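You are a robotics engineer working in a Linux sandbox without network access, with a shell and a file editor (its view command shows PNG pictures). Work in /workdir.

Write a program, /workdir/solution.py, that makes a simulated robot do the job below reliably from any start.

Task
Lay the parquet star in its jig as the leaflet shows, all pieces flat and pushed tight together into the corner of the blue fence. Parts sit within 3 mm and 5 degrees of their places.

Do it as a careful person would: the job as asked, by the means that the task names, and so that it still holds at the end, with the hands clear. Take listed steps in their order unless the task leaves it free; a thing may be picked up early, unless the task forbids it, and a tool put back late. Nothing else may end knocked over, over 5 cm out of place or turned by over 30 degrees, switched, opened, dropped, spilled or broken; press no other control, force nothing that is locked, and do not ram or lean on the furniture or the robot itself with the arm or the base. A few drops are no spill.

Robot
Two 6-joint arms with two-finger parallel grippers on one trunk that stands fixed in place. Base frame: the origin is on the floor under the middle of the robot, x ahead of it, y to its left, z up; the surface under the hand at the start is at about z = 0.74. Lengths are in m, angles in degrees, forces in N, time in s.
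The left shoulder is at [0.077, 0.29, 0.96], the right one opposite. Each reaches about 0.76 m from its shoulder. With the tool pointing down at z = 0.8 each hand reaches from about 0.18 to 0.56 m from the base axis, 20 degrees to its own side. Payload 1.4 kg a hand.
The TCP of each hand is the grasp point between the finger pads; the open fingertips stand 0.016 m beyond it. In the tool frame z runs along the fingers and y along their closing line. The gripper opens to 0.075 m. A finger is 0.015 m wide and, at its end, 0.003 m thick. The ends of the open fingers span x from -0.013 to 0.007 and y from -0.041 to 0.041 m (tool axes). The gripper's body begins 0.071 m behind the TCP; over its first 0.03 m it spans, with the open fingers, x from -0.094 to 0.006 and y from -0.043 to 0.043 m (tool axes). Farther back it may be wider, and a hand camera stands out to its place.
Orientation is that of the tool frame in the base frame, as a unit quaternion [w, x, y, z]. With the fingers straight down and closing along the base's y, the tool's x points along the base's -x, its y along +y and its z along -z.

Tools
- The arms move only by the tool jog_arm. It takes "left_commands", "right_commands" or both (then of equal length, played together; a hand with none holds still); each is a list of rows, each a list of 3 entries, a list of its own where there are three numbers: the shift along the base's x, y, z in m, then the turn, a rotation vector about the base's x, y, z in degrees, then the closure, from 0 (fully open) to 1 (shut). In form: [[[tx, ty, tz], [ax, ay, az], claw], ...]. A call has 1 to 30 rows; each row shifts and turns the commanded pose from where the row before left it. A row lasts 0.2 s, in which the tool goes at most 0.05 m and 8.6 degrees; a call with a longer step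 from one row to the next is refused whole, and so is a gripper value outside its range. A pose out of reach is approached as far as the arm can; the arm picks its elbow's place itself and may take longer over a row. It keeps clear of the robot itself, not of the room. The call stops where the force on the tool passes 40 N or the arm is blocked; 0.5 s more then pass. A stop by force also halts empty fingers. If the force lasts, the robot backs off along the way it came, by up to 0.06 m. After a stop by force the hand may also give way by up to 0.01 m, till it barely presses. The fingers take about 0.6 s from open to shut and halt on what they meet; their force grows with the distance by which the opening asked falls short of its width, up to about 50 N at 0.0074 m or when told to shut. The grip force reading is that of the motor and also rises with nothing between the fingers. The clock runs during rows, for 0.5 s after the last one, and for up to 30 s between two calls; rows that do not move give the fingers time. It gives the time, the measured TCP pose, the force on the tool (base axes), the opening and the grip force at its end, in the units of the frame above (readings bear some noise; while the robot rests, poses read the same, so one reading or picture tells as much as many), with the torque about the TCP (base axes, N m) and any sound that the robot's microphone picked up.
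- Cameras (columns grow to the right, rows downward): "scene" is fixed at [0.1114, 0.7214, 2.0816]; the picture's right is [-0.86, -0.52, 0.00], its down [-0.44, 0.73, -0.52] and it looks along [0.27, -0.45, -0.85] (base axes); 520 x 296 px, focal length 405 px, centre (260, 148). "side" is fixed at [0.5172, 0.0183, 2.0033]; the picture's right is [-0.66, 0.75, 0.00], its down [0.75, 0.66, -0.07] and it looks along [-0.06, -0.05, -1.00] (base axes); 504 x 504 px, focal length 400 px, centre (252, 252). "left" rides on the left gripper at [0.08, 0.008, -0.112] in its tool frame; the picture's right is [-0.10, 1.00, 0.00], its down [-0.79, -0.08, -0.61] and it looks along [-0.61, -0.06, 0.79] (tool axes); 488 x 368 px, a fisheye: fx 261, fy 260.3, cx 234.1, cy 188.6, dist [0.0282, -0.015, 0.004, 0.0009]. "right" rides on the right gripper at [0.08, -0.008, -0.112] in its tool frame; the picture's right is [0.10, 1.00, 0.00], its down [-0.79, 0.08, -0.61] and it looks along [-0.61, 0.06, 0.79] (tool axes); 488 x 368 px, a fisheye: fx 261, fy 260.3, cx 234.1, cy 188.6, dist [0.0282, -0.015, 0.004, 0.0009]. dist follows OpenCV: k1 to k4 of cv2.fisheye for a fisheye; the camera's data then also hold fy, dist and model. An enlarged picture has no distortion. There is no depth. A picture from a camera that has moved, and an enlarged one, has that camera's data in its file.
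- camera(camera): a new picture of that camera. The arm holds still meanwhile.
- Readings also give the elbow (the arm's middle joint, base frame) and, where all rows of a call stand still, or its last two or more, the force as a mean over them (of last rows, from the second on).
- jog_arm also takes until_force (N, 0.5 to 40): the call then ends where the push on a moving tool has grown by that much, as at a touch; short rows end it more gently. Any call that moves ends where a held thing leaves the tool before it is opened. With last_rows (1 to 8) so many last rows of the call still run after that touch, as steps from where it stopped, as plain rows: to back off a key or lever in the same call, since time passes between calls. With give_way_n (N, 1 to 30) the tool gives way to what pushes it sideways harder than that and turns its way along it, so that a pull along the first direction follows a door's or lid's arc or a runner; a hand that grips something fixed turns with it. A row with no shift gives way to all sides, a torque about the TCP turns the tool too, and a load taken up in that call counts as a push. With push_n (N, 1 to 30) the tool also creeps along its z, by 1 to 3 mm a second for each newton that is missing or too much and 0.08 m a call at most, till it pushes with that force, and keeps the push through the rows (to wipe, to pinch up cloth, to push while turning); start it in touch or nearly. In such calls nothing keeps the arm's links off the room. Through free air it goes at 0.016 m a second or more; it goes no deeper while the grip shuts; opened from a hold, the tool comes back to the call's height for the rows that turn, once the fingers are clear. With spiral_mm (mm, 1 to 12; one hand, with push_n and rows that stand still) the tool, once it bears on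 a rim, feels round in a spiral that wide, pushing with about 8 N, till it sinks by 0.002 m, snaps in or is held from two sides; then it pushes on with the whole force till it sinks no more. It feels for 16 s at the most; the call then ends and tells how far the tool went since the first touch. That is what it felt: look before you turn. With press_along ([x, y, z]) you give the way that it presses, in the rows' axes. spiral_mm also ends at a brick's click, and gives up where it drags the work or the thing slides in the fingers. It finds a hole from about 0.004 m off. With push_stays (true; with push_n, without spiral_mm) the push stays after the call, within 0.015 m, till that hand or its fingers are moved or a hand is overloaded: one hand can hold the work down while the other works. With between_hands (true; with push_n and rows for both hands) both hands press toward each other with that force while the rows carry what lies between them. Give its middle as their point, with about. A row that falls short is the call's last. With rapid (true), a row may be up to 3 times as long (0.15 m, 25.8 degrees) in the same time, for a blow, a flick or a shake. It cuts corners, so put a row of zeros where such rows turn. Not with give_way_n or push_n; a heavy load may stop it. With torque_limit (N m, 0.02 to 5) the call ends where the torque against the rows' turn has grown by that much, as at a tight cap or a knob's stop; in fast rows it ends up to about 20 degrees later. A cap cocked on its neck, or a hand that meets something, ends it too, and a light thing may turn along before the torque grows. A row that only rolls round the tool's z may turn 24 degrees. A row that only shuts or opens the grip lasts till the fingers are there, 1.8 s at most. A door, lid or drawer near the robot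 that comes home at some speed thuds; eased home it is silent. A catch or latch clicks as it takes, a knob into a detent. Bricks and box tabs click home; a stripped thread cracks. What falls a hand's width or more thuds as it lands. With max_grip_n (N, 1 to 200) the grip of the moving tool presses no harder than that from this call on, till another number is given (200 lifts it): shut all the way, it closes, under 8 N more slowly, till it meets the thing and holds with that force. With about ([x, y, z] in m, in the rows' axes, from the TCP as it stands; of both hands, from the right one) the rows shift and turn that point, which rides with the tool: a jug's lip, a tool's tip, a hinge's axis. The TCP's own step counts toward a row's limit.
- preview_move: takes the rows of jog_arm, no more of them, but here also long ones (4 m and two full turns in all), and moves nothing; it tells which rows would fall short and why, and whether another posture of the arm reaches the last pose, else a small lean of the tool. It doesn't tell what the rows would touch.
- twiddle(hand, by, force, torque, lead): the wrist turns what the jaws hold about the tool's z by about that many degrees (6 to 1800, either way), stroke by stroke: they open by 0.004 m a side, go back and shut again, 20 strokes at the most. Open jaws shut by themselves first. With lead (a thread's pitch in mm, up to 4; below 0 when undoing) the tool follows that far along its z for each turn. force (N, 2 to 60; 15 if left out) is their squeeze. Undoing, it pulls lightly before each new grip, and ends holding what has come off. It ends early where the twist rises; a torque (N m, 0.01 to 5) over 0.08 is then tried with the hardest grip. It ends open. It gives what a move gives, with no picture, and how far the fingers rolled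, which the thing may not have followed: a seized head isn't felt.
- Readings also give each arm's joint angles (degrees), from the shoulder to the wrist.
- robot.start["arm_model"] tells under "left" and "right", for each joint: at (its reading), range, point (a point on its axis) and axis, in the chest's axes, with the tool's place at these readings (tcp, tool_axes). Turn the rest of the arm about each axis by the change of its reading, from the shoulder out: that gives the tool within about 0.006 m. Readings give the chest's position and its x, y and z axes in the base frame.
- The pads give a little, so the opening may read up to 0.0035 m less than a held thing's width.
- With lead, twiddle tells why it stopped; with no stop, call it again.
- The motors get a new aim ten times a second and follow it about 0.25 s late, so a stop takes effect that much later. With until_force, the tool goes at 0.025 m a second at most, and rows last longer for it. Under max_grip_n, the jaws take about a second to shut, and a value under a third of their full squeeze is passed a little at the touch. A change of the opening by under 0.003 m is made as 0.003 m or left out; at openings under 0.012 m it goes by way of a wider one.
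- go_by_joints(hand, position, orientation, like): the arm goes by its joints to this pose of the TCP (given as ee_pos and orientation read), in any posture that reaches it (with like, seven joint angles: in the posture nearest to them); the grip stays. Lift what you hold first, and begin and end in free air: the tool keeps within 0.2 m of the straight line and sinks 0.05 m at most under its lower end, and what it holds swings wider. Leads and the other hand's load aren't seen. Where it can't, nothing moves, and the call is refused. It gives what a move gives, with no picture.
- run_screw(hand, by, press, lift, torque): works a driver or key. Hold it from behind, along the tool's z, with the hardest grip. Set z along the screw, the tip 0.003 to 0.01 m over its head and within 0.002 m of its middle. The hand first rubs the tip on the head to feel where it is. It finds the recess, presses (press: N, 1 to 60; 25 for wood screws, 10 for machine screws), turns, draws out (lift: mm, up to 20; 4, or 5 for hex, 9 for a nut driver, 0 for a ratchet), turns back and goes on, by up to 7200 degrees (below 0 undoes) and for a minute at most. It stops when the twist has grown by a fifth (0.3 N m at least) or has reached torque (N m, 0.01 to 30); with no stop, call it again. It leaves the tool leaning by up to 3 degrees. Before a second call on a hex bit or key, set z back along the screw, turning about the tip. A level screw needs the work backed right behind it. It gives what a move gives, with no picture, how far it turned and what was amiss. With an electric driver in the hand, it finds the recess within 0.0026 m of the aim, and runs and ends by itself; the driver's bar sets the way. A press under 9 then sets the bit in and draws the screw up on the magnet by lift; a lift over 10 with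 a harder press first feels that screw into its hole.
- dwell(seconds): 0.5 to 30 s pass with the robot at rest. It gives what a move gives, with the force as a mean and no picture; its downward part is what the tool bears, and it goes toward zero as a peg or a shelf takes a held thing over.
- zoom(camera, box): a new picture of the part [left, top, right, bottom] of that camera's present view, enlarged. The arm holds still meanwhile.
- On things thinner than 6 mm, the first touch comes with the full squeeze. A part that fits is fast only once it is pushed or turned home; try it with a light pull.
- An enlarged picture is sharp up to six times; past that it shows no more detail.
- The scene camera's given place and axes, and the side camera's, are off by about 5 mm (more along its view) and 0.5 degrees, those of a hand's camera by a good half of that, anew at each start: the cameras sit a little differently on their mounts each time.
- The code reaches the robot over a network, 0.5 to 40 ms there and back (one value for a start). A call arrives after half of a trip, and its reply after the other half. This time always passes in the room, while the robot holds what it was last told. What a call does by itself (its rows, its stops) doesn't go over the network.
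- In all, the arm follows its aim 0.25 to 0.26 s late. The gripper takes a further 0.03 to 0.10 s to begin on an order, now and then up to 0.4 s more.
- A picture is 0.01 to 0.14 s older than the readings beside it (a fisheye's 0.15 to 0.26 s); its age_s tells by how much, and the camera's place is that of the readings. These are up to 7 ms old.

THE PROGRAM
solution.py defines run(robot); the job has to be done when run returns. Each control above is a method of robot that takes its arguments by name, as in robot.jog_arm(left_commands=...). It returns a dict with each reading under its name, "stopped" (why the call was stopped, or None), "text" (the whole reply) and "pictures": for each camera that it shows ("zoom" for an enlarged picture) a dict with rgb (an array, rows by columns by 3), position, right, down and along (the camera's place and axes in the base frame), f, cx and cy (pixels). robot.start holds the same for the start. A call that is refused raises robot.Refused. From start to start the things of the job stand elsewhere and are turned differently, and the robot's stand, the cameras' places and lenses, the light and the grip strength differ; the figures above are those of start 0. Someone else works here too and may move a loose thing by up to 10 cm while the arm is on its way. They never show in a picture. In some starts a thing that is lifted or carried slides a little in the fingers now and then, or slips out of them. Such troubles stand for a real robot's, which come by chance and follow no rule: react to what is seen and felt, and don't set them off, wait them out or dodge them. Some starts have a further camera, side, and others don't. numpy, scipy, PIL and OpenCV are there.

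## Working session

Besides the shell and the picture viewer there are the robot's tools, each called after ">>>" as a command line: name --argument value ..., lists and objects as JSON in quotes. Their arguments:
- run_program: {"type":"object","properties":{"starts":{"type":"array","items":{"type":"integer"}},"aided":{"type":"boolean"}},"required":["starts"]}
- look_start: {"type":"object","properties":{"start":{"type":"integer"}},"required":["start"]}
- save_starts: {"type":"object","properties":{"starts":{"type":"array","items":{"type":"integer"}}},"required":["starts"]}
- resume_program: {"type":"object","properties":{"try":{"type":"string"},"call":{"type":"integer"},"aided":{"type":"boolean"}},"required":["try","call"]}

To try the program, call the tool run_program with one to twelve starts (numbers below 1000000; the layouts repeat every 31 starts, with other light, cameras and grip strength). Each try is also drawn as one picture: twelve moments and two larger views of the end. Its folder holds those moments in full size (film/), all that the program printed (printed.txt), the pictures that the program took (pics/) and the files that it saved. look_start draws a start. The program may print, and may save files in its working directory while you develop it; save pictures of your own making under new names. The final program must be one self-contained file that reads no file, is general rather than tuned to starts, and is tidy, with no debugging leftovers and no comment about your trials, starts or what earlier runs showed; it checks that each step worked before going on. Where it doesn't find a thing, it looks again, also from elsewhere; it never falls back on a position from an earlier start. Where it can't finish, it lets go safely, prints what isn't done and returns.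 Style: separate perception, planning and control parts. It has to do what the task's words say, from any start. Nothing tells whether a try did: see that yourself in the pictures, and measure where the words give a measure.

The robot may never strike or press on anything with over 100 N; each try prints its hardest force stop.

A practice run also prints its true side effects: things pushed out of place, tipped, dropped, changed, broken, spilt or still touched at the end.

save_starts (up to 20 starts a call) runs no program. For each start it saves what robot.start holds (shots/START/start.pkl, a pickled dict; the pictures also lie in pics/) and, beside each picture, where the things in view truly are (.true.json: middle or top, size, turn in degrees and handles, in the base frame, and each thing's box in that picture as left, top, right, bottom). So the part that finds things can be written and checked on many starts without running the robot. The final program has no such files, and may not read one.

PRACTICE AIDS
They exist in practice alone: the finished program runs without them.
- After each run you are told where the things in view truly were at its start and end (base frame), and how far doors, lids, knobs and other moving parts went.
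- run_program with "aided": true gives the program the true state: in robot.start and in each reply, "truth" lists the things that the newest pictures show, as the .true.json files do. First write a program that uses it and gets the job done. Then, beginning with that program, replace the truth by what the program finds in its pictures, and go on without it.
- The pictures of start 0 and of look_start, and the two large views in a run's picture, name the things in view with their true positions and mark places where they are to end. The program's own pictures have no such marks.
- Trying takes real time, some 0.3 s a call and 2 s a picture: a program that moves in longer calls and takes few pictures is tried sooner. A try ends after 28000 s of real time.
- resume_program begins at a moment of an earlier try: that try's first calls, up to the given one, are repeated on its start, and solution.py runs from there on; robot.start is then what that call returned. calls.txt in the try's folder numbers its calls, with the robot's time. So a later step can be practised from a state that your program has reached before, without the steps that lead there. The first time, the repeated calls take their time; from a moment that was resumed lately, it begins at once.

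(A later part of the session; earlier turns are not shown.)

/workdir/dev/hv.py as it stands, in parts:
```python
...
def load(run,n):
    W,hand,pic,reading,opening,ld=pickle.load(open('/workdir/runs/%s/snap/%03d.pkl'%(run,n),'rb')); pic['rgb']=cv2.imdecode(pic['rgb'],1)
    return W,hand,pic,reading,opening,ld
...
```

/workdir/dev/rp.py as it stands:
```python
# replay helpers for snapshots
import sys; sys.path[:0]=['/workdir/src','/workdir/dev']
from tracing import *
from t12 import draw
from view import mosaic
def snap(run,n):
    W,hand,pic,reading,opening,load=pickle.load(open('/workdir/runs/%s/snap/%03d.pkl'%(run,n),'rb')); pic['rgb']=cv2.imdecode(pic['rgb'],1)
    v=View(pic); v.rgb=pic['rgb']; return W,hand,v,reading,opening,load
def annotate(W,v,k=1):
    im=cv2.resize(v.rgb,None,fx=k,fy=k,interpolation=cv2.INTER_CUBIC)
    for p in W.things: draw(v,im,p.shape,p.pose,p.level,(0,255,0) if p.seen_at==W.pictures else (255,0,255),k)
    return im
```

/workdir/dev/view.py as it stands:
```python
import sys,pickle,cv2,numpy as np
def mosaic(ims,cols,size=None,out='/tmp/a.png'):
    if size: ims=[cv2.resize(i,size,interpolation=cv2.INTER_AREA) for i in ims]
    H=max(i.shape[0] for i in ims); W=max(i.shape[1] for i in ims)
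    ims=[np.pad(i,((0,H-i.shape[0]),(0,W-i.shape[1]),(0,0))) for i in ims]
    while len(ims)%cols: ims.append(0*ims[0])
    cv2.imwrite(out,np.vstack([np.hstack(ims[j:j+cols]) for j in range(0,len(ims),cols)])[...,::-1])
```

>>> run_program --starts '[213,193,196,211]'

```text
start 213: the program ran to its end; ended at 2927 s after 1062 calls; force stops 0; side effects: none; picture: runs/066_start213/film.png
truly, at the start (base frame, m): maple diamond middle [0.345, 0.096, 0.749], turned -14.0 degrees; walnut diamond middle [0.336, -0.178, 0.749], turned 104.0 degrees; maple diamond middle [0.458, 0.112, 0.749], turned -83.0 degrees; walnut diamond middle [0.383, -0.344, 0.749], turned -171.0 degrees; maple diamond middle [0.35, -0.445, 0.749], turned 70.0 degrees; walnut diamond middle [0.326, 0.207, 0.749], turned 154.0 degrees; maple diamond middle [0.473, -0.55, 0.749], turned -165.0 degrees; walnut diamond middle [0.794, 0.231, 0.749], turned 144.0 degrees; oak square middle [0.544, 0.081, 0.749], turned -68.0 degrees; cherry triangle middle [0.627, 0.371, 0.749], turned -81.0 degrees; ash border strip middle [0.432, 0.373, 0.749], turned 95.0 degrees; oak square middle [0.692, -0.183, 0.749], turned 174.0 degrees; cherry triangle middle [0.512, -0.451, 0.749], turned -179.0 degrees; ash border strip middle [0.614, -0.395, 0.749], turned -97.0 degrees; oak square middle [0.34, 0.011, 0.749], turned -176.0 degrees; cherry triangle middle [0.52, 0.308, 0.749], turned 53.0 degrees
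truly, at the end (base frame, m): maple diamond middle [0.541, -0.145, 0.761], turned -67.0 degrees; walnut diamond middle [0.541, -0.052, 0.761], turned 68.0 degrees; maple diamond middle [0.475, -0.118, 0.761], turned -157.0 degrees; walnut diamond middle [0.568, -0.118, 0.761], turned 158.0 degrees; maple diamond middle [0.502, -0.052, 0.761], turned 113.0 degrees; walnut diamond middle [0.475, -0.079, 0.761], turned 158.0 degrees; maple diamond middle [0.568, -0.079, 0.761], turned -157.0 degrees; walnut diamond middle [0.502, -0.145, 0.761], turned 68.0 degrees; oak square middle [0.455, -0.033, 0.761], turned -90.0 degrees; cherry triangle middle [0.521, -0.173, 0.761], turned 0.0 degrees; ash border strip middle [0.628, -0.099, 0.761], turned 90.0 degrees; oak square middle [0.456, -0.165, 0.761], turned -180.0 degrees; cherry triangle middle [0.595, -0.099, 0.761], turned 90.0 degrees; ash border strip middle [0.521, 0.008, 0.761], turned 180.0 degrees; oak square middle [0.587, -0.165, 0.761], turned 90.0 degrees; cherry triangle middle [0.521, -0.025, 0.761], turned -180.0 degrees
DONE {'carry': 33, 'seek': 5, 'push': 55, 'fetch': 12, 'rescue': 1} cpu 335 max err 1.1

start 193: the program ran to its end; ended at 1976 s after 717 calls; force stops 0; side effects: none; picture: runs/066_start193/film.png
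truly, at the start (base frame, m): maple diamond middle [0.288, 0.146, 0.749], turned -110.0 degrees; walnut diamond middle [0.252, -0.189, 0.749], turned -85.0 degrees; maple diamond middle [0.296, 0.273, 0.749], turned -175.0 degrees; walnut diamond middle [0.369, -0.241, 0.749], turned -87.0 degrees; maple diamond middle [0.274, -0.369, 0.749], turned -155.0 degrees; walnut diamond middle [0.319, 0.387, 0.749], turned 95.0 degrees; maple diamond middle [0.471, -0.346, 0.749], turned -90.0 degrees; walnut diamond middle [0.384, 0.368, 0.749], turned -91.0 degrees; oak square middle [0.394, 0.201, 0.749], turned -90.0 degrees; cherry triangle middle [0.461, 0.286, 0.749], turned -72.0 degrees; ash border strip middle [0.551, 0.31, 0.749], turned -98.0 degrees; oak square middle [0.465, -0.25, 0.749], turned -93.0 degrees; cherry triangle middle [0.36, -0.491, 0.749], turned -169.0 degrees; ash border strip middle [0.546, -0.435, 0.749], turned -87.0 degrees; oak square middle [0.715, 0.265, 0.749], turned -109.0 degrees; cherry triangle middle [0.503, 0.508, 0.749], turned -22.0 degrees
truly, at the end (base frame, m): maple diamond middle [0.452, 0.048, 0.761], turned -67.0 degrees; walnut diamond middle [0.452, -0.045, 0.761], turned 67.0 degrees; maple diamond middle [0.425, -0.018, 0.761], turned 22.0 degrees; walnut diamond middle [0.518, -0.018, 0.761], turned -22.0 degrees; maple diamond middle [0.491, -0.045, 0.761], turned 112.0 degrees; walnut diamond middle [0.425, 0.021, 0.761], turned 158.0 degrees; maple diamond middle [0.518, 0.021, 0.761], turned 22.0 degrees; walnut diamond middle [0.491, 0.048, 0.761], turned -112.0 degrees; oak square middle [0.537, 0.067, 0.761], turned 0.0 degrees; cherry triangle middle [0.397, 0.003, 0.761], turned -90.0 degrees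; ash border strip middle [0.578, 0.001, 0.761], turned 90.0 degrees; oak square middle [0.406, 0.067, 0.761], turned 0.0 degrees; cherry triangle middle [0.545, 0.001, 0.761], turned 90.0 degrees; ash border strip middle [0.471, 0.108, 0.761], turned -180.0 degrees; oak square middle [0.406, -0.064, 0.761], turned 180.0 degrees; cherry triangle middle [0.471, -0.072, 0.761], turned 0.0 degrees
DONE {'carry': 22, 'push': 36, 'fetch': 2} cpu 203 max err 1.5

start 196: the program ran to its end; ended at 2524 s after 898 calls; force stops 0; side effects: none; picture: runs/066_start196/film.png
truly, at the start (base frame, m): maple diamond middle [0.336, 0.18, 0.749], turned -83.0 degrees; walnut diamond middle [0.342, -0.224, 0.749], turned 90.0 degrees; maple diamond middle [0.524, 0.219, 0.749], turned -83.0 degrees; walnut diamond middle [0.417, -0.261, 0.749], turned -93.0 degrees; maple diamond middle [0.336, -0.361, 0.749], turned -84.0 degrees; walnut diamond middle [0.348, 0.321, 0.749], turned 149.0 degrees; maple diamond middle [0.464, -0.553, 0.749], turned -170.0 degrees; walnut diamond middle [0.451, 0.377, 0.749], turned -91.0 degrees; oak square middle [0.792, 0.345, 0.749], turned 91.0 degrees; cherry triangle middle [0.427, 0.214, 0.749], turned 166.0 degrees; ash border strip middle [0.605, 0.297, 0.749], turned -90.0 degrees; oak square middle [0.324, -0.032, 0.749], turned -104.0 degrees; cherry triangle middle [0.356, -0.475, 0.749], turned -85.0 degrees; ash border strip middle [0.617, -0.33, 0.749], turned 96.0 degrees; oak square middle [0.535, 0.321, 0.749], turned -71.0 degrees; cherry triangle middle [0.548, 0.488, 0.749], turned 19.0 degrees
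truly, at the end (base frame, m): maple diamond middle [0.502, 0.048, 0.761], turned -67.0 degrees; walnut diamond middle [0.568, -0.018, 0.761], turned 157.0 degrees; maple diamond middle [0.568, 0.021, 0.761], turned -158.0 degrees; walnut diamond middle [0.541, 0.048, 0.761], turned -112.0 degrees; maple diamond middle [0.475, -0.018, 0.761], turned 22.0 degrees; walnut diamond middle [0.502, -0.045, 0.761], turned 67.0 degrees; maple diamond middle [0.541, -0.045, 0.761], turned -67.0 degrees; walnut diamond middle [0.474, 0.021, 0.761], turned -22.0 degrees; oak square middle [0.456, -0.064, 0.761], turned 0.0 degrees; cherry triangle middle [0.595, 0.001, 0.761], turned 90.0 degrees; ash border strip middle [0.628, 0.0, 0.761], turned 90.0 degrees; oak square middle [0.455, 0.067, 0.761], turned -90.0 degrees; cherry triangle middle [0.523, -0.073, 0.761], turned -1.0 degrees; ash border strip middle [0.521, 0.108, 0.761], turned 180.0 degrees; oak square middle [0.587, 0.067, 0.761], turned 0.0 degrees; cherry triangle middle [0.447, 0.001, 0.761], turned -90.0 degrees
DONE {'fetch': 7, 'push': 50, 'carry': 22} cpu 293 max err 1.4

start 211: the program ran to its end; ended at 2428 s after 874 calls; force stops 0; side effects: none; picture: runs/066_start211/film.png
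truly, at the start (base frame, m): maple diamond middle [0.312, 0.198, 0.749], turned -114.0 degrees; walnut diamond middle [0.28, -0.256, 0.749], turned 142.0 degrees; maple diamond middle [0.424, 0.477, 0.749], turned 111.0 degrees; walnut diamond middle [0.386, -0.28, 0.749], turned -87.0 degrees; maple diamond middle [0.358, -0.406, 0.749], turned -161.0 degrees; walnut diamond middle [0.326, 0.338, 0.749], turned -20.0 degrees; maple diamond middle [0.552, -0.547, 0.749], turned 11.0 degrees; walnut diamond middle [0.772, 0.271, 0.749], turned 66.0 degrees; oak square middle [0.413, 0.157, 0.749], turned 87.0 degrees; cherry triangle middle [0.441, 0.308, 0.749], turned -103.0 degrees; ash border strip middle [0.548, 0.235, 0.749], turned -78.0 degrees; oak square middle [0.706, -0.35, 0.749], turned 170.0 degrees; cherry triangle middle [0.471, -0.459, 0.749], turned -177.0 degrees; ash border strip middle [0.578, -0.369, 0.749], turned -89.0 degrees; oak square middle [0.311, 0.46, 0.749], turned -87.0 degrees; cherry triangle middle [0.651, 0.433, 0.749], turned -137.0 degrees
truly, at the end (base frame, m): maple diamond middle [0.491, -0.095, 0.761], turned 112.0 degrees; walnut diamond middle [0.518, -0.068, 0.761], turned 157.0 degrees; maple diamond middle [0.452, -0.002, 0.761], turned 112.0 degrees; walnut diamond middle [0.491, -0.002, 0.761], turned -112.0 degrees; maple diamond middle [0.518, -0.029, 0.761], turned -158.0 degrees; walnut diamond middle [0.425, -0.029, 0.761], turned -23.0 degrees; maple diamond middle [0.424, -0.068, 0.761], turned 22.0 degrees; walnut diamond middle [0.452, -0.096, 0.761], turned -112.0 degrees; oak square middle [0.537, 0.017, 0.761], turned -180.0 degrees; cherry triangle middle [0.545, -0.049, 0.761], turned 90.0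 degrees; ash border strip middle [0.471, 0.058, 0.761], turned -180.0 degrees; oak square middle [0.405, -0.115, 0.761], turned -90.0 degrees; cherry triangle middle [0.471, 0.025, 0.761], turned -180.0 degrees; ash border strip middle [0.578, -0.049, 0.761], turned 90.0 degrees; oak square middle [0.406, 0.017, 0.761], turned 90.0 degrees; cherry triangle middle [0.397, -0.048, 0.761], turned -90.0 degrees
DONE {'carry': 25, 'push': 45, 'anew': 1, 'fetch': 8} cpu 271 max err 1.4
```

```bash
cd /workdir/runs; for r in 066*; do echo $r; grep -A9 "CARRY .* t[0-9]* (" $r/log.txt | awk '/CARRY .* t[0-9]+ \(/{if(s)print s; s=$1" "$3" "$4" "$6" "$7" "$8; n=1; next} n&&/aimed/{sub(/.*aimed t[0-9]+/,""); s=s" aim"$0} n&&/shut/{s=s" shut "$3} n&&/held/{sub(/.*held/,""); s=s" held"$0; n=0} /PUSH|DRAG|carried/{n=0} END{print s}'; done;  grep -E "RAKE|RESCUE|NOTFLAT|STOPPED|ANEW|SEEK|SEARCH|lower False|picked False|UNFIN|PROPPED" 066*/log.txt | cut -c1-160
```

```text
066_start193
224 right t17 (371,-486,746 h12 t-15 aim True 0.92 [-0.62 -1.67  0.64] shut 37.4 held 0.96 [ 1.8   0.35 -2.86] 0.8
285 right t14 (487,-431,747 h3 t24 aim True 0.90 [ 1.11 -0.2  -0.25] shut 37.2 held 0.96 [-0.37 -0.01  2.  ] 0.4
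862 left t4 (501,521,748 h-21 t35 aim True 0.82 [ 1.6  -0.27 -0.56] shut 37.2 held 0.94 [-0.83 -0.34  1.59] 0.7
915 left t0 (462,300,746 h-71 t12 aim True 0.89 [-0.86  1.3   0.21] shut 37.2 held 0.95 [-1.78 -0.37  1.72] -0.1
066_start196
257 left t4 (424,218,749 h-14 t45 aim True 0.92 [ 3.96 -0.5   0.14] shut 37.2 held 0.77 [-0.73  0.08  5.14] 0.0
297 right t12 (539,-256,748 h96 t35 aim True 0.94 [-1.88  0.46  0.97] shut 37.2 held 0.97 [-0.69 -0.28  0.57] 0.1
960 right t19 (343,-477,746 h-86 t12 aim True 0.90 [ 0.49  1.21 -0.59] shut 37.2 held 0.94 [-1.87  0.    0.31] -0.5
1007 left t3 (553,479,747 h18 t24 aim True 0.89 [0.67 0.04 0.48] shut 37.2 held 0.97 [-1.61  1.21  0.64] -0.6
066_start211
270 left t1 (637,446,748 h44 t35 aim True 0.77 [-0.38 -1.99  0.14] shut 0.0
283 left t6 (429,320,748 h78 t35 aim True 0.86 [-2.34 -0.7  -2.4 ] shut 37.0 held 0.85 [-3.15  0.16  6.03] 0.2
321 right t15 (473,-448,746 h4 t12 aim True 0.82 [ 0.74 -2.2   0.65] shut 37.0 held 0.95 [-0.8   0.08  0.43] 0.5
1122 right t19 (430,-543,744 h81 t0 aim True 0.91 [-1.04  0.53  0.11] shut 37.4 held 0.95 [-2.23  0.11  0.19] -0.4
1182 left t1 (647,463,749 h66 t45 aim True 0.95 [0.18 0.63 0.03] shut 37.4 held 0.90 [-3.21  0.02  2.98] -0.7
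1211 right t1 (338,-143,758 h-52 t12 aim True 0.77 [ 0.3   0.5  -0.39] shut 37.0 held 0.91 [-0.74  0.07  1.99] 0.0
066_start213
307 right t11 (489,-462,744 h-0 t0 aim True 0.80 [-0.79 -0.37  0.58] shut 37.3 held 0.94 [-0.13  0.19  1.51] 0.6
344 left t3 (520,294,746 h51 t12 aim True 0.92 [ 2.06 -1.71 -0.86] shut 0.0
352 left t3 (564,382,746 h-99 t12 aim True 0.88 [-5.98 -3.5  -1.73] shut 37.0 held 0.88 [  5.11  -0.39 -11.12] -0.5
1245 left t4 (611,323,748 h-68 t35 aim True 0.91 [-2.49 -1.76 -2.01] shut 37.3 held 0.78 [-4.74  0.02  0.94] 2.5
1282 right t4 (428,66,747 h-13 t24 aim True 0.84 [ 0.96 -0.53  0.93] shut 37.3 held 0.97 [-2.96  0.04  3.34] -0.8
1344 right t14 (550,-604,749 h-94 t45 aim True 0.57 [0.28 2.98 0.53] shut 37.3 held 0.92 [-4.01 -0.1  -0.47] -1.0
1385 left t14 (447,94,747 h-18 t24 aim True 0.68 [ 1.62  0.03 -0.26] shut 0.0
1396 left t14 (510,76,747 h-28 t24 aim True 0.85 [ 0.59  0.27 -0.08] shut 0.0
1413 left t14 (574,65,747 h-29 t24 aim True 0.70 [ 1.08 -4.03  0.94] shut 0.0
1430 left t14 (620,58,748 h-35 t35 aim True 0.70 [0.71 0.25 0.06] shut 0.0
1484 left t14 (604,78,748 h-56 t35 aim True 0.84 [-1.64  1.2   0.29] shut 36.2 held 0.83 [-2.92 -0.84  5.72] 1.0
066_start211/log.txt: 276     picked False 56.6
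066_start211/log.txt: 742 ANEW D5 D3(-1.3,0.3,0.5) D5(0.2,-2.6,-0.3)
066_start211/log.txt: 974    STOPPED stopped in row 6 (left hand): the held thing left the tool; the commanded pose is now the measured one
066_start213/log.txt:  96     picked False 45.6
066_start213/log.txt: 108 SEEK r9 (495,-64,-29)
066_start213/log.txt: 349     picked False 57.2
066_start213/log.txt: 436 NOTFLAT m19
066_start213/log.txt: 436 SEEK m19 (531,-104,21)
066_start213/log.txt:1078    STOPPED stopped in row 24 (right hand): the held thing left the tool; the commanded pose is now the measured one
066_start213/log.txt:1089 SEEK s13 (662,-246,86)
066_start213/log.txt:1101 RESCUE right s13 (671,-246,757 h-2 t35 r0) open 73 -> (304,49,758 h59 t35 r0)  cost 0.6
066_start213/log.txt:1117 SEEK s13 (305,47,-31)
066_start213/log.txt:1392     picked False 57.2
066_start213/log.txt:1404     picked False 56.7
066_start213/log.txt:1420     picked False 49.1
066_start213/log.txt:1436     picked False 44.8
066_start213/log.txt:1449 SEEK t14 (615,55,-34)
```

```bash
cd /workdir/dev; awk '$1>=1380 && $1<=1410' ../runs/066_start213/log.txt | cut -c1-150; cat > /tmp/t1.py <<'E'
import sys; sys.path[:0]=['/workdir/dev']
from rp import *
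np.set_printoptions(precision=2,suppress=True,linewidth=200)
for run in ['066_start213','065_start213','066_start211','066_start193','066_start196','065_start209','065_start191']:
    W=pickle.load(open('/workdir/runs/%s/world.pkl'%run,'rb'))
    for h in HANDS:
        s=W.state[W.arms[h]]; c=np.sqrt(np.diag(W.covariance)[W.arms[h]])
        print(run,h,'mount',s[MOUNT][:3]*1e3,s[MOUNT][3:]/DEG,'sd',c[MOUNT][:3]*1e3,'stretch',s[STRETCH]*1e3,'off',s[OFFSETS]/DEG)
    for n in (2,9):
        W=snap(run,n)[0]; h='left' if n==2 else 'right'; s=W.state[W.arms[h]]; c=np.sqrt(np.diag(W.covariance)[W.arms[h]]); print('     first',h,s[MOUNT][:3]*1e3,s[MOUNT][3:]/DEG,c[MOUNT][:3]*1e3)
E
python /tmp/t1.py
```

```text
1385       pic 179 l tip [ 1.17  0.57 -0.26] seen 12 0.85  
1385 CARRY left t14 (445,88,-18) (447,94,747 h-18 t24 r0) open 57 -> (-225,-124,-90) final cost 2.1
1389       pic 180 l tip [-1.73  0.9   0.32] seen 17 0.79 J0.64 
1389     aimed t14 True 0.68 [ 1.62  0.03 -0.26]
1391     lower True [-0.72  1.08 -2.36] sent [ 0.34  4.   -1.86] F [ 2.3 -1.7 -0.4]
1392     shut 0.0
1392     picked False 57.2
1396       pic 181 l tip [ 0.66 -1.83 -1.08] seen 11 0.85  t14 moved 64
1396    carried False off [ 94.48 188.2 ] 63.9
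1396 CARRY left t14 (506,71,-28) (510,76,747 h-28 t24 r0) open 57 -> (-225,-124,-90) final cost 2.1
1400       pic 182 l tip [-1.26 -0.14  0.05] seen 16 0.82 J0.68 
1400     aimed t14 True 0.85 [ 0.59  0.27 -0.08]
1402     lower True [-0.26 -0.61 -0.44] sent [ 0.31  2.51 -2.04] F [-0.4 -0.5  1.6]
1403     shut 0.0
1404     picked False 56.7
1408       pic 183 l tip [ 1.33  0.2  -0.04] seen 11 0.80 J0.69 t14 moved 63
1409       stray t14 1 (564,69,z27 n-0.06) 1.72 
066_start213 left mount [-2.07  5.16 -1.03] [ 0.31 -0.3  -0.48] sd [0.41 0.31 0.4 ] stretch [10.47] off [ 2.14  0.55 -0.24  0.4   1.15  0.09]
066_start213 right mount [ 0.75 -1.01 -0.44] [-0.03 -0.   -0.03] sd [0.35 0.18 0.28] stretch [-2.77] off [-2.01  0.52 -0.04  2.45 -0.39 -2.65]
     first left [-3.13  3.75 -2.15] [-0.29 -0.01 -0.32] [0.72 0.65 0.43]
     first right [ 0.75 -0.89 -0.36] [ 0.03 -0.   -0.03] [0.66 0.53 0.31]
065_start213 left mount [-1.79  5.38 -1.08] [ 0.43 -0.41 -0.43] sd [0.44 0.33 0.41] stretch [8.71] off [ 2.56  0.61 -0.14  0.59  1.26  0.13]
065_start213 right mount [ 0.87 -1.1  -0.35] [-0.06 -0.03  0.01] sd [0.35 0.17 0.27] stretch [-2.66] off [-2.49  0.43  0.02  2.36 -0.37 -2.67]
     first left [-3.02  3.71 -2.01] [-0.27 -0.04 -0.26] [0.72 0.64 0.44]
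     first right [ 0.75 -0.9  -0.23] [0.03 0.01 0.01] [0.66 0.53 0.31]
066_start211 left mount [4.3  0.96 0.73] [ 0.29 -0.28  0.22] sd [0.43 0.25 0.42] stretch [3.61] off [-1.36  1.18 -0.13  3.34 -0.77 -4.16]
066_start211 right mount [-3.13 -0.85  0.22] [0.19 0.12 0.01] sd [0.35 0.19 0.27] stretch [-2.56] off [ 0.45 -0.21 -0.35 -0.52 -1.96  0.17]
     first left [ 3.87  0.5  -1.38] [0.   0.04 0.11] [0.72 0.63 0.49]
     first right [-2.86 -1.25  0.48] [ 0.04  0.01 -0.04] [0.66 0.56 0.3 ]
066_start193 left mount [ 0.78  0.93 -1.79] [-0.04  0.25  0.19] sd [0.43 0.23 0.3 ] stretch [-4.34] off [-1.69 -0.01  0.31 -0.5  -0.67 -2.41]
066_start193 right mount [-1.26  1.32  0.69] [-0.11 -0.02  0.06] sd [0.35 0.22 0.29] stretch [-3.59] off [ 2.12  0.98 -1.03 -3.41  0.55 -0.71]
     first left [ 0.83  1.22 -1.72] [0.09 0.23 0.16] [0.72 0.54 0.32]
     first right [-1.18  1.47  0.88] [-0.04 -0.06  0.04] [0.66 0.53 0.31]
066_start196 left mount [4.11 2.76 1.79] [ 0.17  0.34 -0.02] sd [0.37 0.26 0.43] stretch [1.56] off [ 1.84  1.31 -0.45  3.31  2.06  0.28]
066_start196 right mount [-0.88  0.44 -2.39] [0.09 0.05 0.06] sd [0.36 0.21 0.28] stretch [-2.92] off [-0.82 -0.22  0.34 -1.17 -0.42  0.11]
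     first left [ 4.98  2.34 -0.23] [-0.11  0.19 -0.13] [0.7  0.64 0.53]
     first right [-0.85  0.24 -2.3 ] [0.01 0.04 0.04] [0.66 0.53 0.3 ]
065_start209 left mount [-0.97  3.47  2.79] [ 0.16 -0.69 -0.1 ] sd [0.45 0.27 0.41] stretch [3.46] off [ 1.94  1.23 -0.54 -1.83 -0.46 -0.85]
065_start209 right mount [-1.79  1.47 -3.37] [0.12 0.15 0.21] sd [0.35 0.21 0.28] stretch [-4.05] off [-1.86  0.44  0.35  3.33  0.04  3.39]
     first left [-2.87  2.47  1.18] [-0.29 -0.1   0.19] [0.73 0.64 0.46]
     first right [-1.38  1.32 -3.26] [ 0.07 -0.01  0.18] [0.67 0.56 0.3 ]
065_start191 left mount [0.85 1.61 4.18] [-0.14 -0.28  0.11] sd [0.35 0.27 0.27] stretch [-3.18] off [ 0.1  -0.34  0.34  0.21  2.28  1.89]
065_start191 right mount [-0.58 -2.37 -0.73] [ 0.06  0.02 -0.16] sd [0.36 0.23 0.28] stretch [-3.79] off [ 0.03  1.23 -0.88  3.1  -2.48 -0.29]
     first left [0.35 1.78 4.17] [-0.07 -0.08  0.14] [0.65 0.52 0.28]
     first right [-0.62 -2.46 -0.66] [ 0.02  0.03 -0.16] [0.65 0.52 0.3 ]
```

```bash
cd /workdir/dev; cat > /tmp/t1.py <<'E'
import sys,glob; sys.path[:0]=['/workdir/dev']
from rp import *
np.set_printoptions(precision=1,suppress=True,linewidth=200)
seen=set(); rows=[]
for d in sorted(glob.glob('/workdir/runs/0[56]*'),reverse=True):
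    run=d.split('/')[-1]; st=run.split('start')[-1]
    if st in seen or not os.path.exists(d+'/world.pkl') or not os.path.exists(d+'/snap/020.pkl'): continue
    try: W=pickle.load(open(d+'/world.pkl','rb')); W1=snap(run,1)[0]
    except Exception as e: continue
    if W1.pictures>0: continue
    seen.add(st)
    for h,n in (('left',1),('right',8)):
        s=W.state[W.arms[h]]; W1=snap(run,n)[0]; s1=W1.state[W.arms[h]]; c=np.sqrt(np.diag(W1.covariance)[W.arms[h]])
        rows.append((s[STRETCH][0]*1e3,run,h,s1[MOUNT][:3]*1e3,(s-s1)[MOUNT][:3]*1e3,c[MOUNT][:3]*1e3))
for r in sorted(rows,key=lambda r:r[0]): print('%.1f'%r[0],*r[1:])
E
python /tmp/t1.py
```

```text
-10.7 055_start172 right [ 4.6 -0.1 -0.5] [-0.4 -1.2 -1.2] [0.7 0.6 0.4]
-10.2 063_start199 right [-0.   0.8  0.6] [-0.5 -0.7 -2.2] [0.7 0.7 0.6]
-5.4 055_start176 right [-1.3  4.   1.2] [ 0.8 -0.3 -0. ] [0.7 0.5 0.3]
-5.0 055_start181 right [-0.   3.2  1.9] [-0.2  0.  -0.1] [0.7 0.5 0.3]
-4.8 055_start172 left [1.9 1.6 0.1] [ 0.7 -0.7 -0. ] [0.7 0.5 0.3]
-4.6 055_start182 right [-1.3 -0.6  3.3] [-0.2 -0.4 -0. ] [0.7 0.5 0.3]
-4.6 055_start176 left [1.9 0.4 1. ] [ 0.1 -0.2 -0.4] [0.7 0.5 0.3]
-4.6 055_start174 right [-1.9  0.2  5.8] [-0.2  0.  -0.1] [0.6 0.5 0.3]
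-4.5 055_start174 left [-0.6  4.1 -0.2] [ 0.1 -0.2 -0.2] [0.7 0.5 0.3]
-4.5 063_start198 right [0.1 3.1 4.1] [ 0.  -0.2  0. ] [0.7 0.5 0.3]
-4.5 063_start197 left [-2.2 -0.2 -0.1] [-0.  -0.3 -0.1] [0.7 0.5 0.3]
-4.5 055_start179 right [ 3.3 -1.6  1.4] [ 1.  -0.2 -0.1] [0.7 0.5 0.3]
-4.4 063_start201 right [-1.3  0.4 -1.7] [ 0.  -0.3 -0.2] [0.7 0.5 0.3]
-4.4 064_start252 right [-0.  -1.7  1.1] [-0.4  0.6 -0.2] [0.7 0.5 0.3]
-4.4 063_start200 right [ 0.3 -0.3 -2.3] [-0.2  0.4 -0.2] [0.7 0.6 0.3]
-4.4 064_start190 right [-3.4  0.9  0.2] [-0.3 -0.5 -0. ] [0.7 0.5 0.3]
-4.3 066_start193 left [ 0.8  1.2 -1.7] [-0.1 -0.3 -0.1] [0.7 0.5 0.3]
-4.1 063_start195 left [-0.2 -0.5 -2.8] [ 0.3  0.3 -0.1] [0.7 0.5 0.3]
-4.1 055_start177 left [0.3 0.4 1.7] [ 0.6 -0.3 -0.2] [0.7 0.5 0.3]
-4.1 063_start201 left [1.  0.9 0.6] [ 0.3 -0.3 -0.1] [0.7 0.5 0.3]
-4.1 065_start209 right [-1.5  1.2 -3.2] [-0.3  0.2 -0.1] [0.7 0.6 0.3]
-4.0 064_start206 right [ 0.8  2.4 -2.4] [-0.2  0.1 -0.1] [0.7 0.5 0.3]
-4.0 064_start221 right [-1.  -2.4 -1.6] [ 0.3  0.4 -0.3] [0.7 0.5 0.3]
-3.9 063_start192 right [-1.4  2.8  0.5] [ 0.4 -0.1 -0.1] [0.7 0.5 0.3]
-3.8 065_start191 right [-0.6 -2.5 -0.6] [-0.   0.1 -0.1] [0.7 0.5 0.3]
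-3.8 064_start210 right [ 1.4  0.4 -2.7] [-0.2 -0.4 -0.1] [0.7 0.6 0.3]
-3.7 055_start173 right [0.4 0.1 0.7] [ 1.2 -0.4 -0.2] [0.7 0.5 0.3]
-3.6 066_start193 right [-1.2  1.6  0.9] [-0.1 -0.2 -0.2] [0.7 0.5 0.3]
-3.5 055_start182 left [-0.6 -0.6  2.8] [ 0.4  0.2 -0.1] [0.6 0.5 0.3]
-3.5 065_start175 left [-2.5  1.4  3.6] [ 0.1 -0.3 -0.1] [0.6 0.5 0.3]
-3.5 055_start181 left [-0.6 -0.9  2.5] [ 0.4 -0.4 -0.1] [0.7 0.5 0.3]
-3.5 063_start194 right [ 1.1  0.5 -4.6] [-0.4 -1.  -0. ] [0.7 0.6 0.3]
-3.4 055_start178 left [ 1.3 -0.   0. ] [ 0.3 -0.  -0.1] [0.7 0.5 0.3]
-3.4 055_start180 right [1.6 1.3 1.6] [ 0.4 -0.1 -0.3] [0.7 0.5 0.3]
-3.4 063_start192 left [-0.7  0.3  2.8] [ 0.2 -0.6 -0.1] [0.7 0.5 0.3]
-3.4 063_start194 left [-1.2  0.5 -2.2] [-0.1  0.4 -0.1] [0.7 0.5 0.3]
-3.3 064_start210 left [ 0.5 -0.4  2.1] [-0.2 -0.1 -0.1] [0.6 0.5 0.3]
-3.3 064_start203 left [-1.   0.8 -0.3] [-0.1 -0.2 -0.1] [0.7 0.5 0.3]
-3.2 064_start208 left [-2.   2.   4.1] [ 0.   0.2 -0.2] [0.6 0.5 0.3]
-3.2 065_start191 left [0.4 1.8 4.2] [ 0.5 -0.2  0. ] [0.6 0.5 0.3]
-3.1 063_start197 right [-1.1 -1.7  1.1] [ 0.7 -0.  -0.3] [0.7 0.5 0.3]
-3.1 064_start208 right [ 0.4  2.9 -5.3] [-0.5 -0.5 -0.2] [0.7 0.6 0.3]
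-3.1 064_start226 left [-2.3  0.   3.2] [ 0.4  0.3 -0.2] [0.7 0.5 0.3]
-3.1 064_start206 left [-0.   2.   0.9] [ 0.5 -0.8 -0.1] [0.7 0.6 0.3]
-3.0 064_start226 right [-1.6 -0.1  0.8] [ 0.7 -0.  -0.2] [0.7 0.6 0.3]
-2.9 063_start195 right [ 0.3  1.7 -2.8] [ 0.  -0.5 -0.3] [0.7 0.6 0.3]
-2.9 066_start196 right [-0.9  0.3 -2.3] [-0.   0.2 -0.1] [0.7 0.5 0.3]
-2.9 065_start175 right [-0.8  2.8  3.2] [ 0.  -0.4  0. ] [0.7 0.5 0.3]
-2.8 066_start213 right [ 0.8 -0.8 -0.4] [-0.  -0.2 -0.1] [0.7 0.5 0.3]
-2.7 055_start179 left [0.2 0.6 2. ] [-0.1  0.  -0.1] [0.6 0.5 0.3]
-2.7 064_start252 left [-0.2 -0.   1.6] [-0.1 -0.2 -0.1] [0.7 0.5 0.3]
-2.7 064_start190 left [-2.5 -4.7 -1. ] [-0.2 -0.6 -0.1] [0.7 0.6 0.4]
-2.6 066_start211 right [-2.8 -1.2  0.5] [-0.3  0.4 -0.3] [0.7 0.6 0.3]
-2.5 064_start203 right [ 3.2  1.3 -2.3] [ 0.  -0.3 -0.1] [0.7 0.6 0.3]
-2.3 055_start180 left [-1.3  0.7  0.7] [ 0.6  0.  -0.1] [0.7 0.5 0.3]
-2.3 064_start221 left [-4.   2.8  5.2] [ 0.  -0.4 -0.1] [0.6 0.5 0.3]
-2.0 063_start199 left [ 1.8  0.6 -4. ] [-0.  -0.2 -0.2] [0.7 0.5 0.3]
-1.7 055_start173 left [3.7 0.1 2.1] [ 0.3  0.1 -0.1] [0.7 0.5 0.3]
-1.4 063_start200 left [-0.5 -0.5  2.1] [ 0.3 -0.4 -0.1] [0.7 0.5 0.3]
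-0.8 055_start178 right [ 3.8 -1.5 -1.4] [-0.9  0.6  2. ] [0.7 0.6 0.6]
-0.2 055_start184 left [ 0.1  1.2 -0.4] [ 1.3 -0.5  1.9] [0.7 0.7 0.6]
-0.1 064_start205 right [-0.9 -3.9 -0.7] [-1.7  1.1  1.7] [0.7 0.6 0.6]
0.2 055_start177 right [-0.2  1.  -0.7] [-0.2 -0.4  1.9] [0.7 0.6 0.5]
1.2 064_start205 left [-4.2 -2.2 -0.6] [ 1.4 -0.1  1.9] [0.7 0.6 0.5]
1.4 055_start184 right [2.7 6.9 1.6] [ 0.1 -0.9 -1. ] [0.7 0.7 0.3]
1.6 066_start196 left [ 5.1  2.3 -0.2] [-0.9  0.5  2. ] [0.7 0.6 0.5]
1.8 063_start198 left [-0.4  2.7 -0.7] [1.6 0.4 1.4] [0.7 0.6 0.5]
3.5 065_start209 left [-2.9  2.5  1.2] [1.9 0.9 1.6] [0.7 0.6 0.5]
3.6 066_start211 left [ 3.9  0.5 -1.4] [0.4 0.5 2.1] [0.7 0.6 0.5]
10.5 066_start213 left [-3.1  3.7 -2.2] [1.  1.4 1.1] [0.7 0.6 0.4]
```

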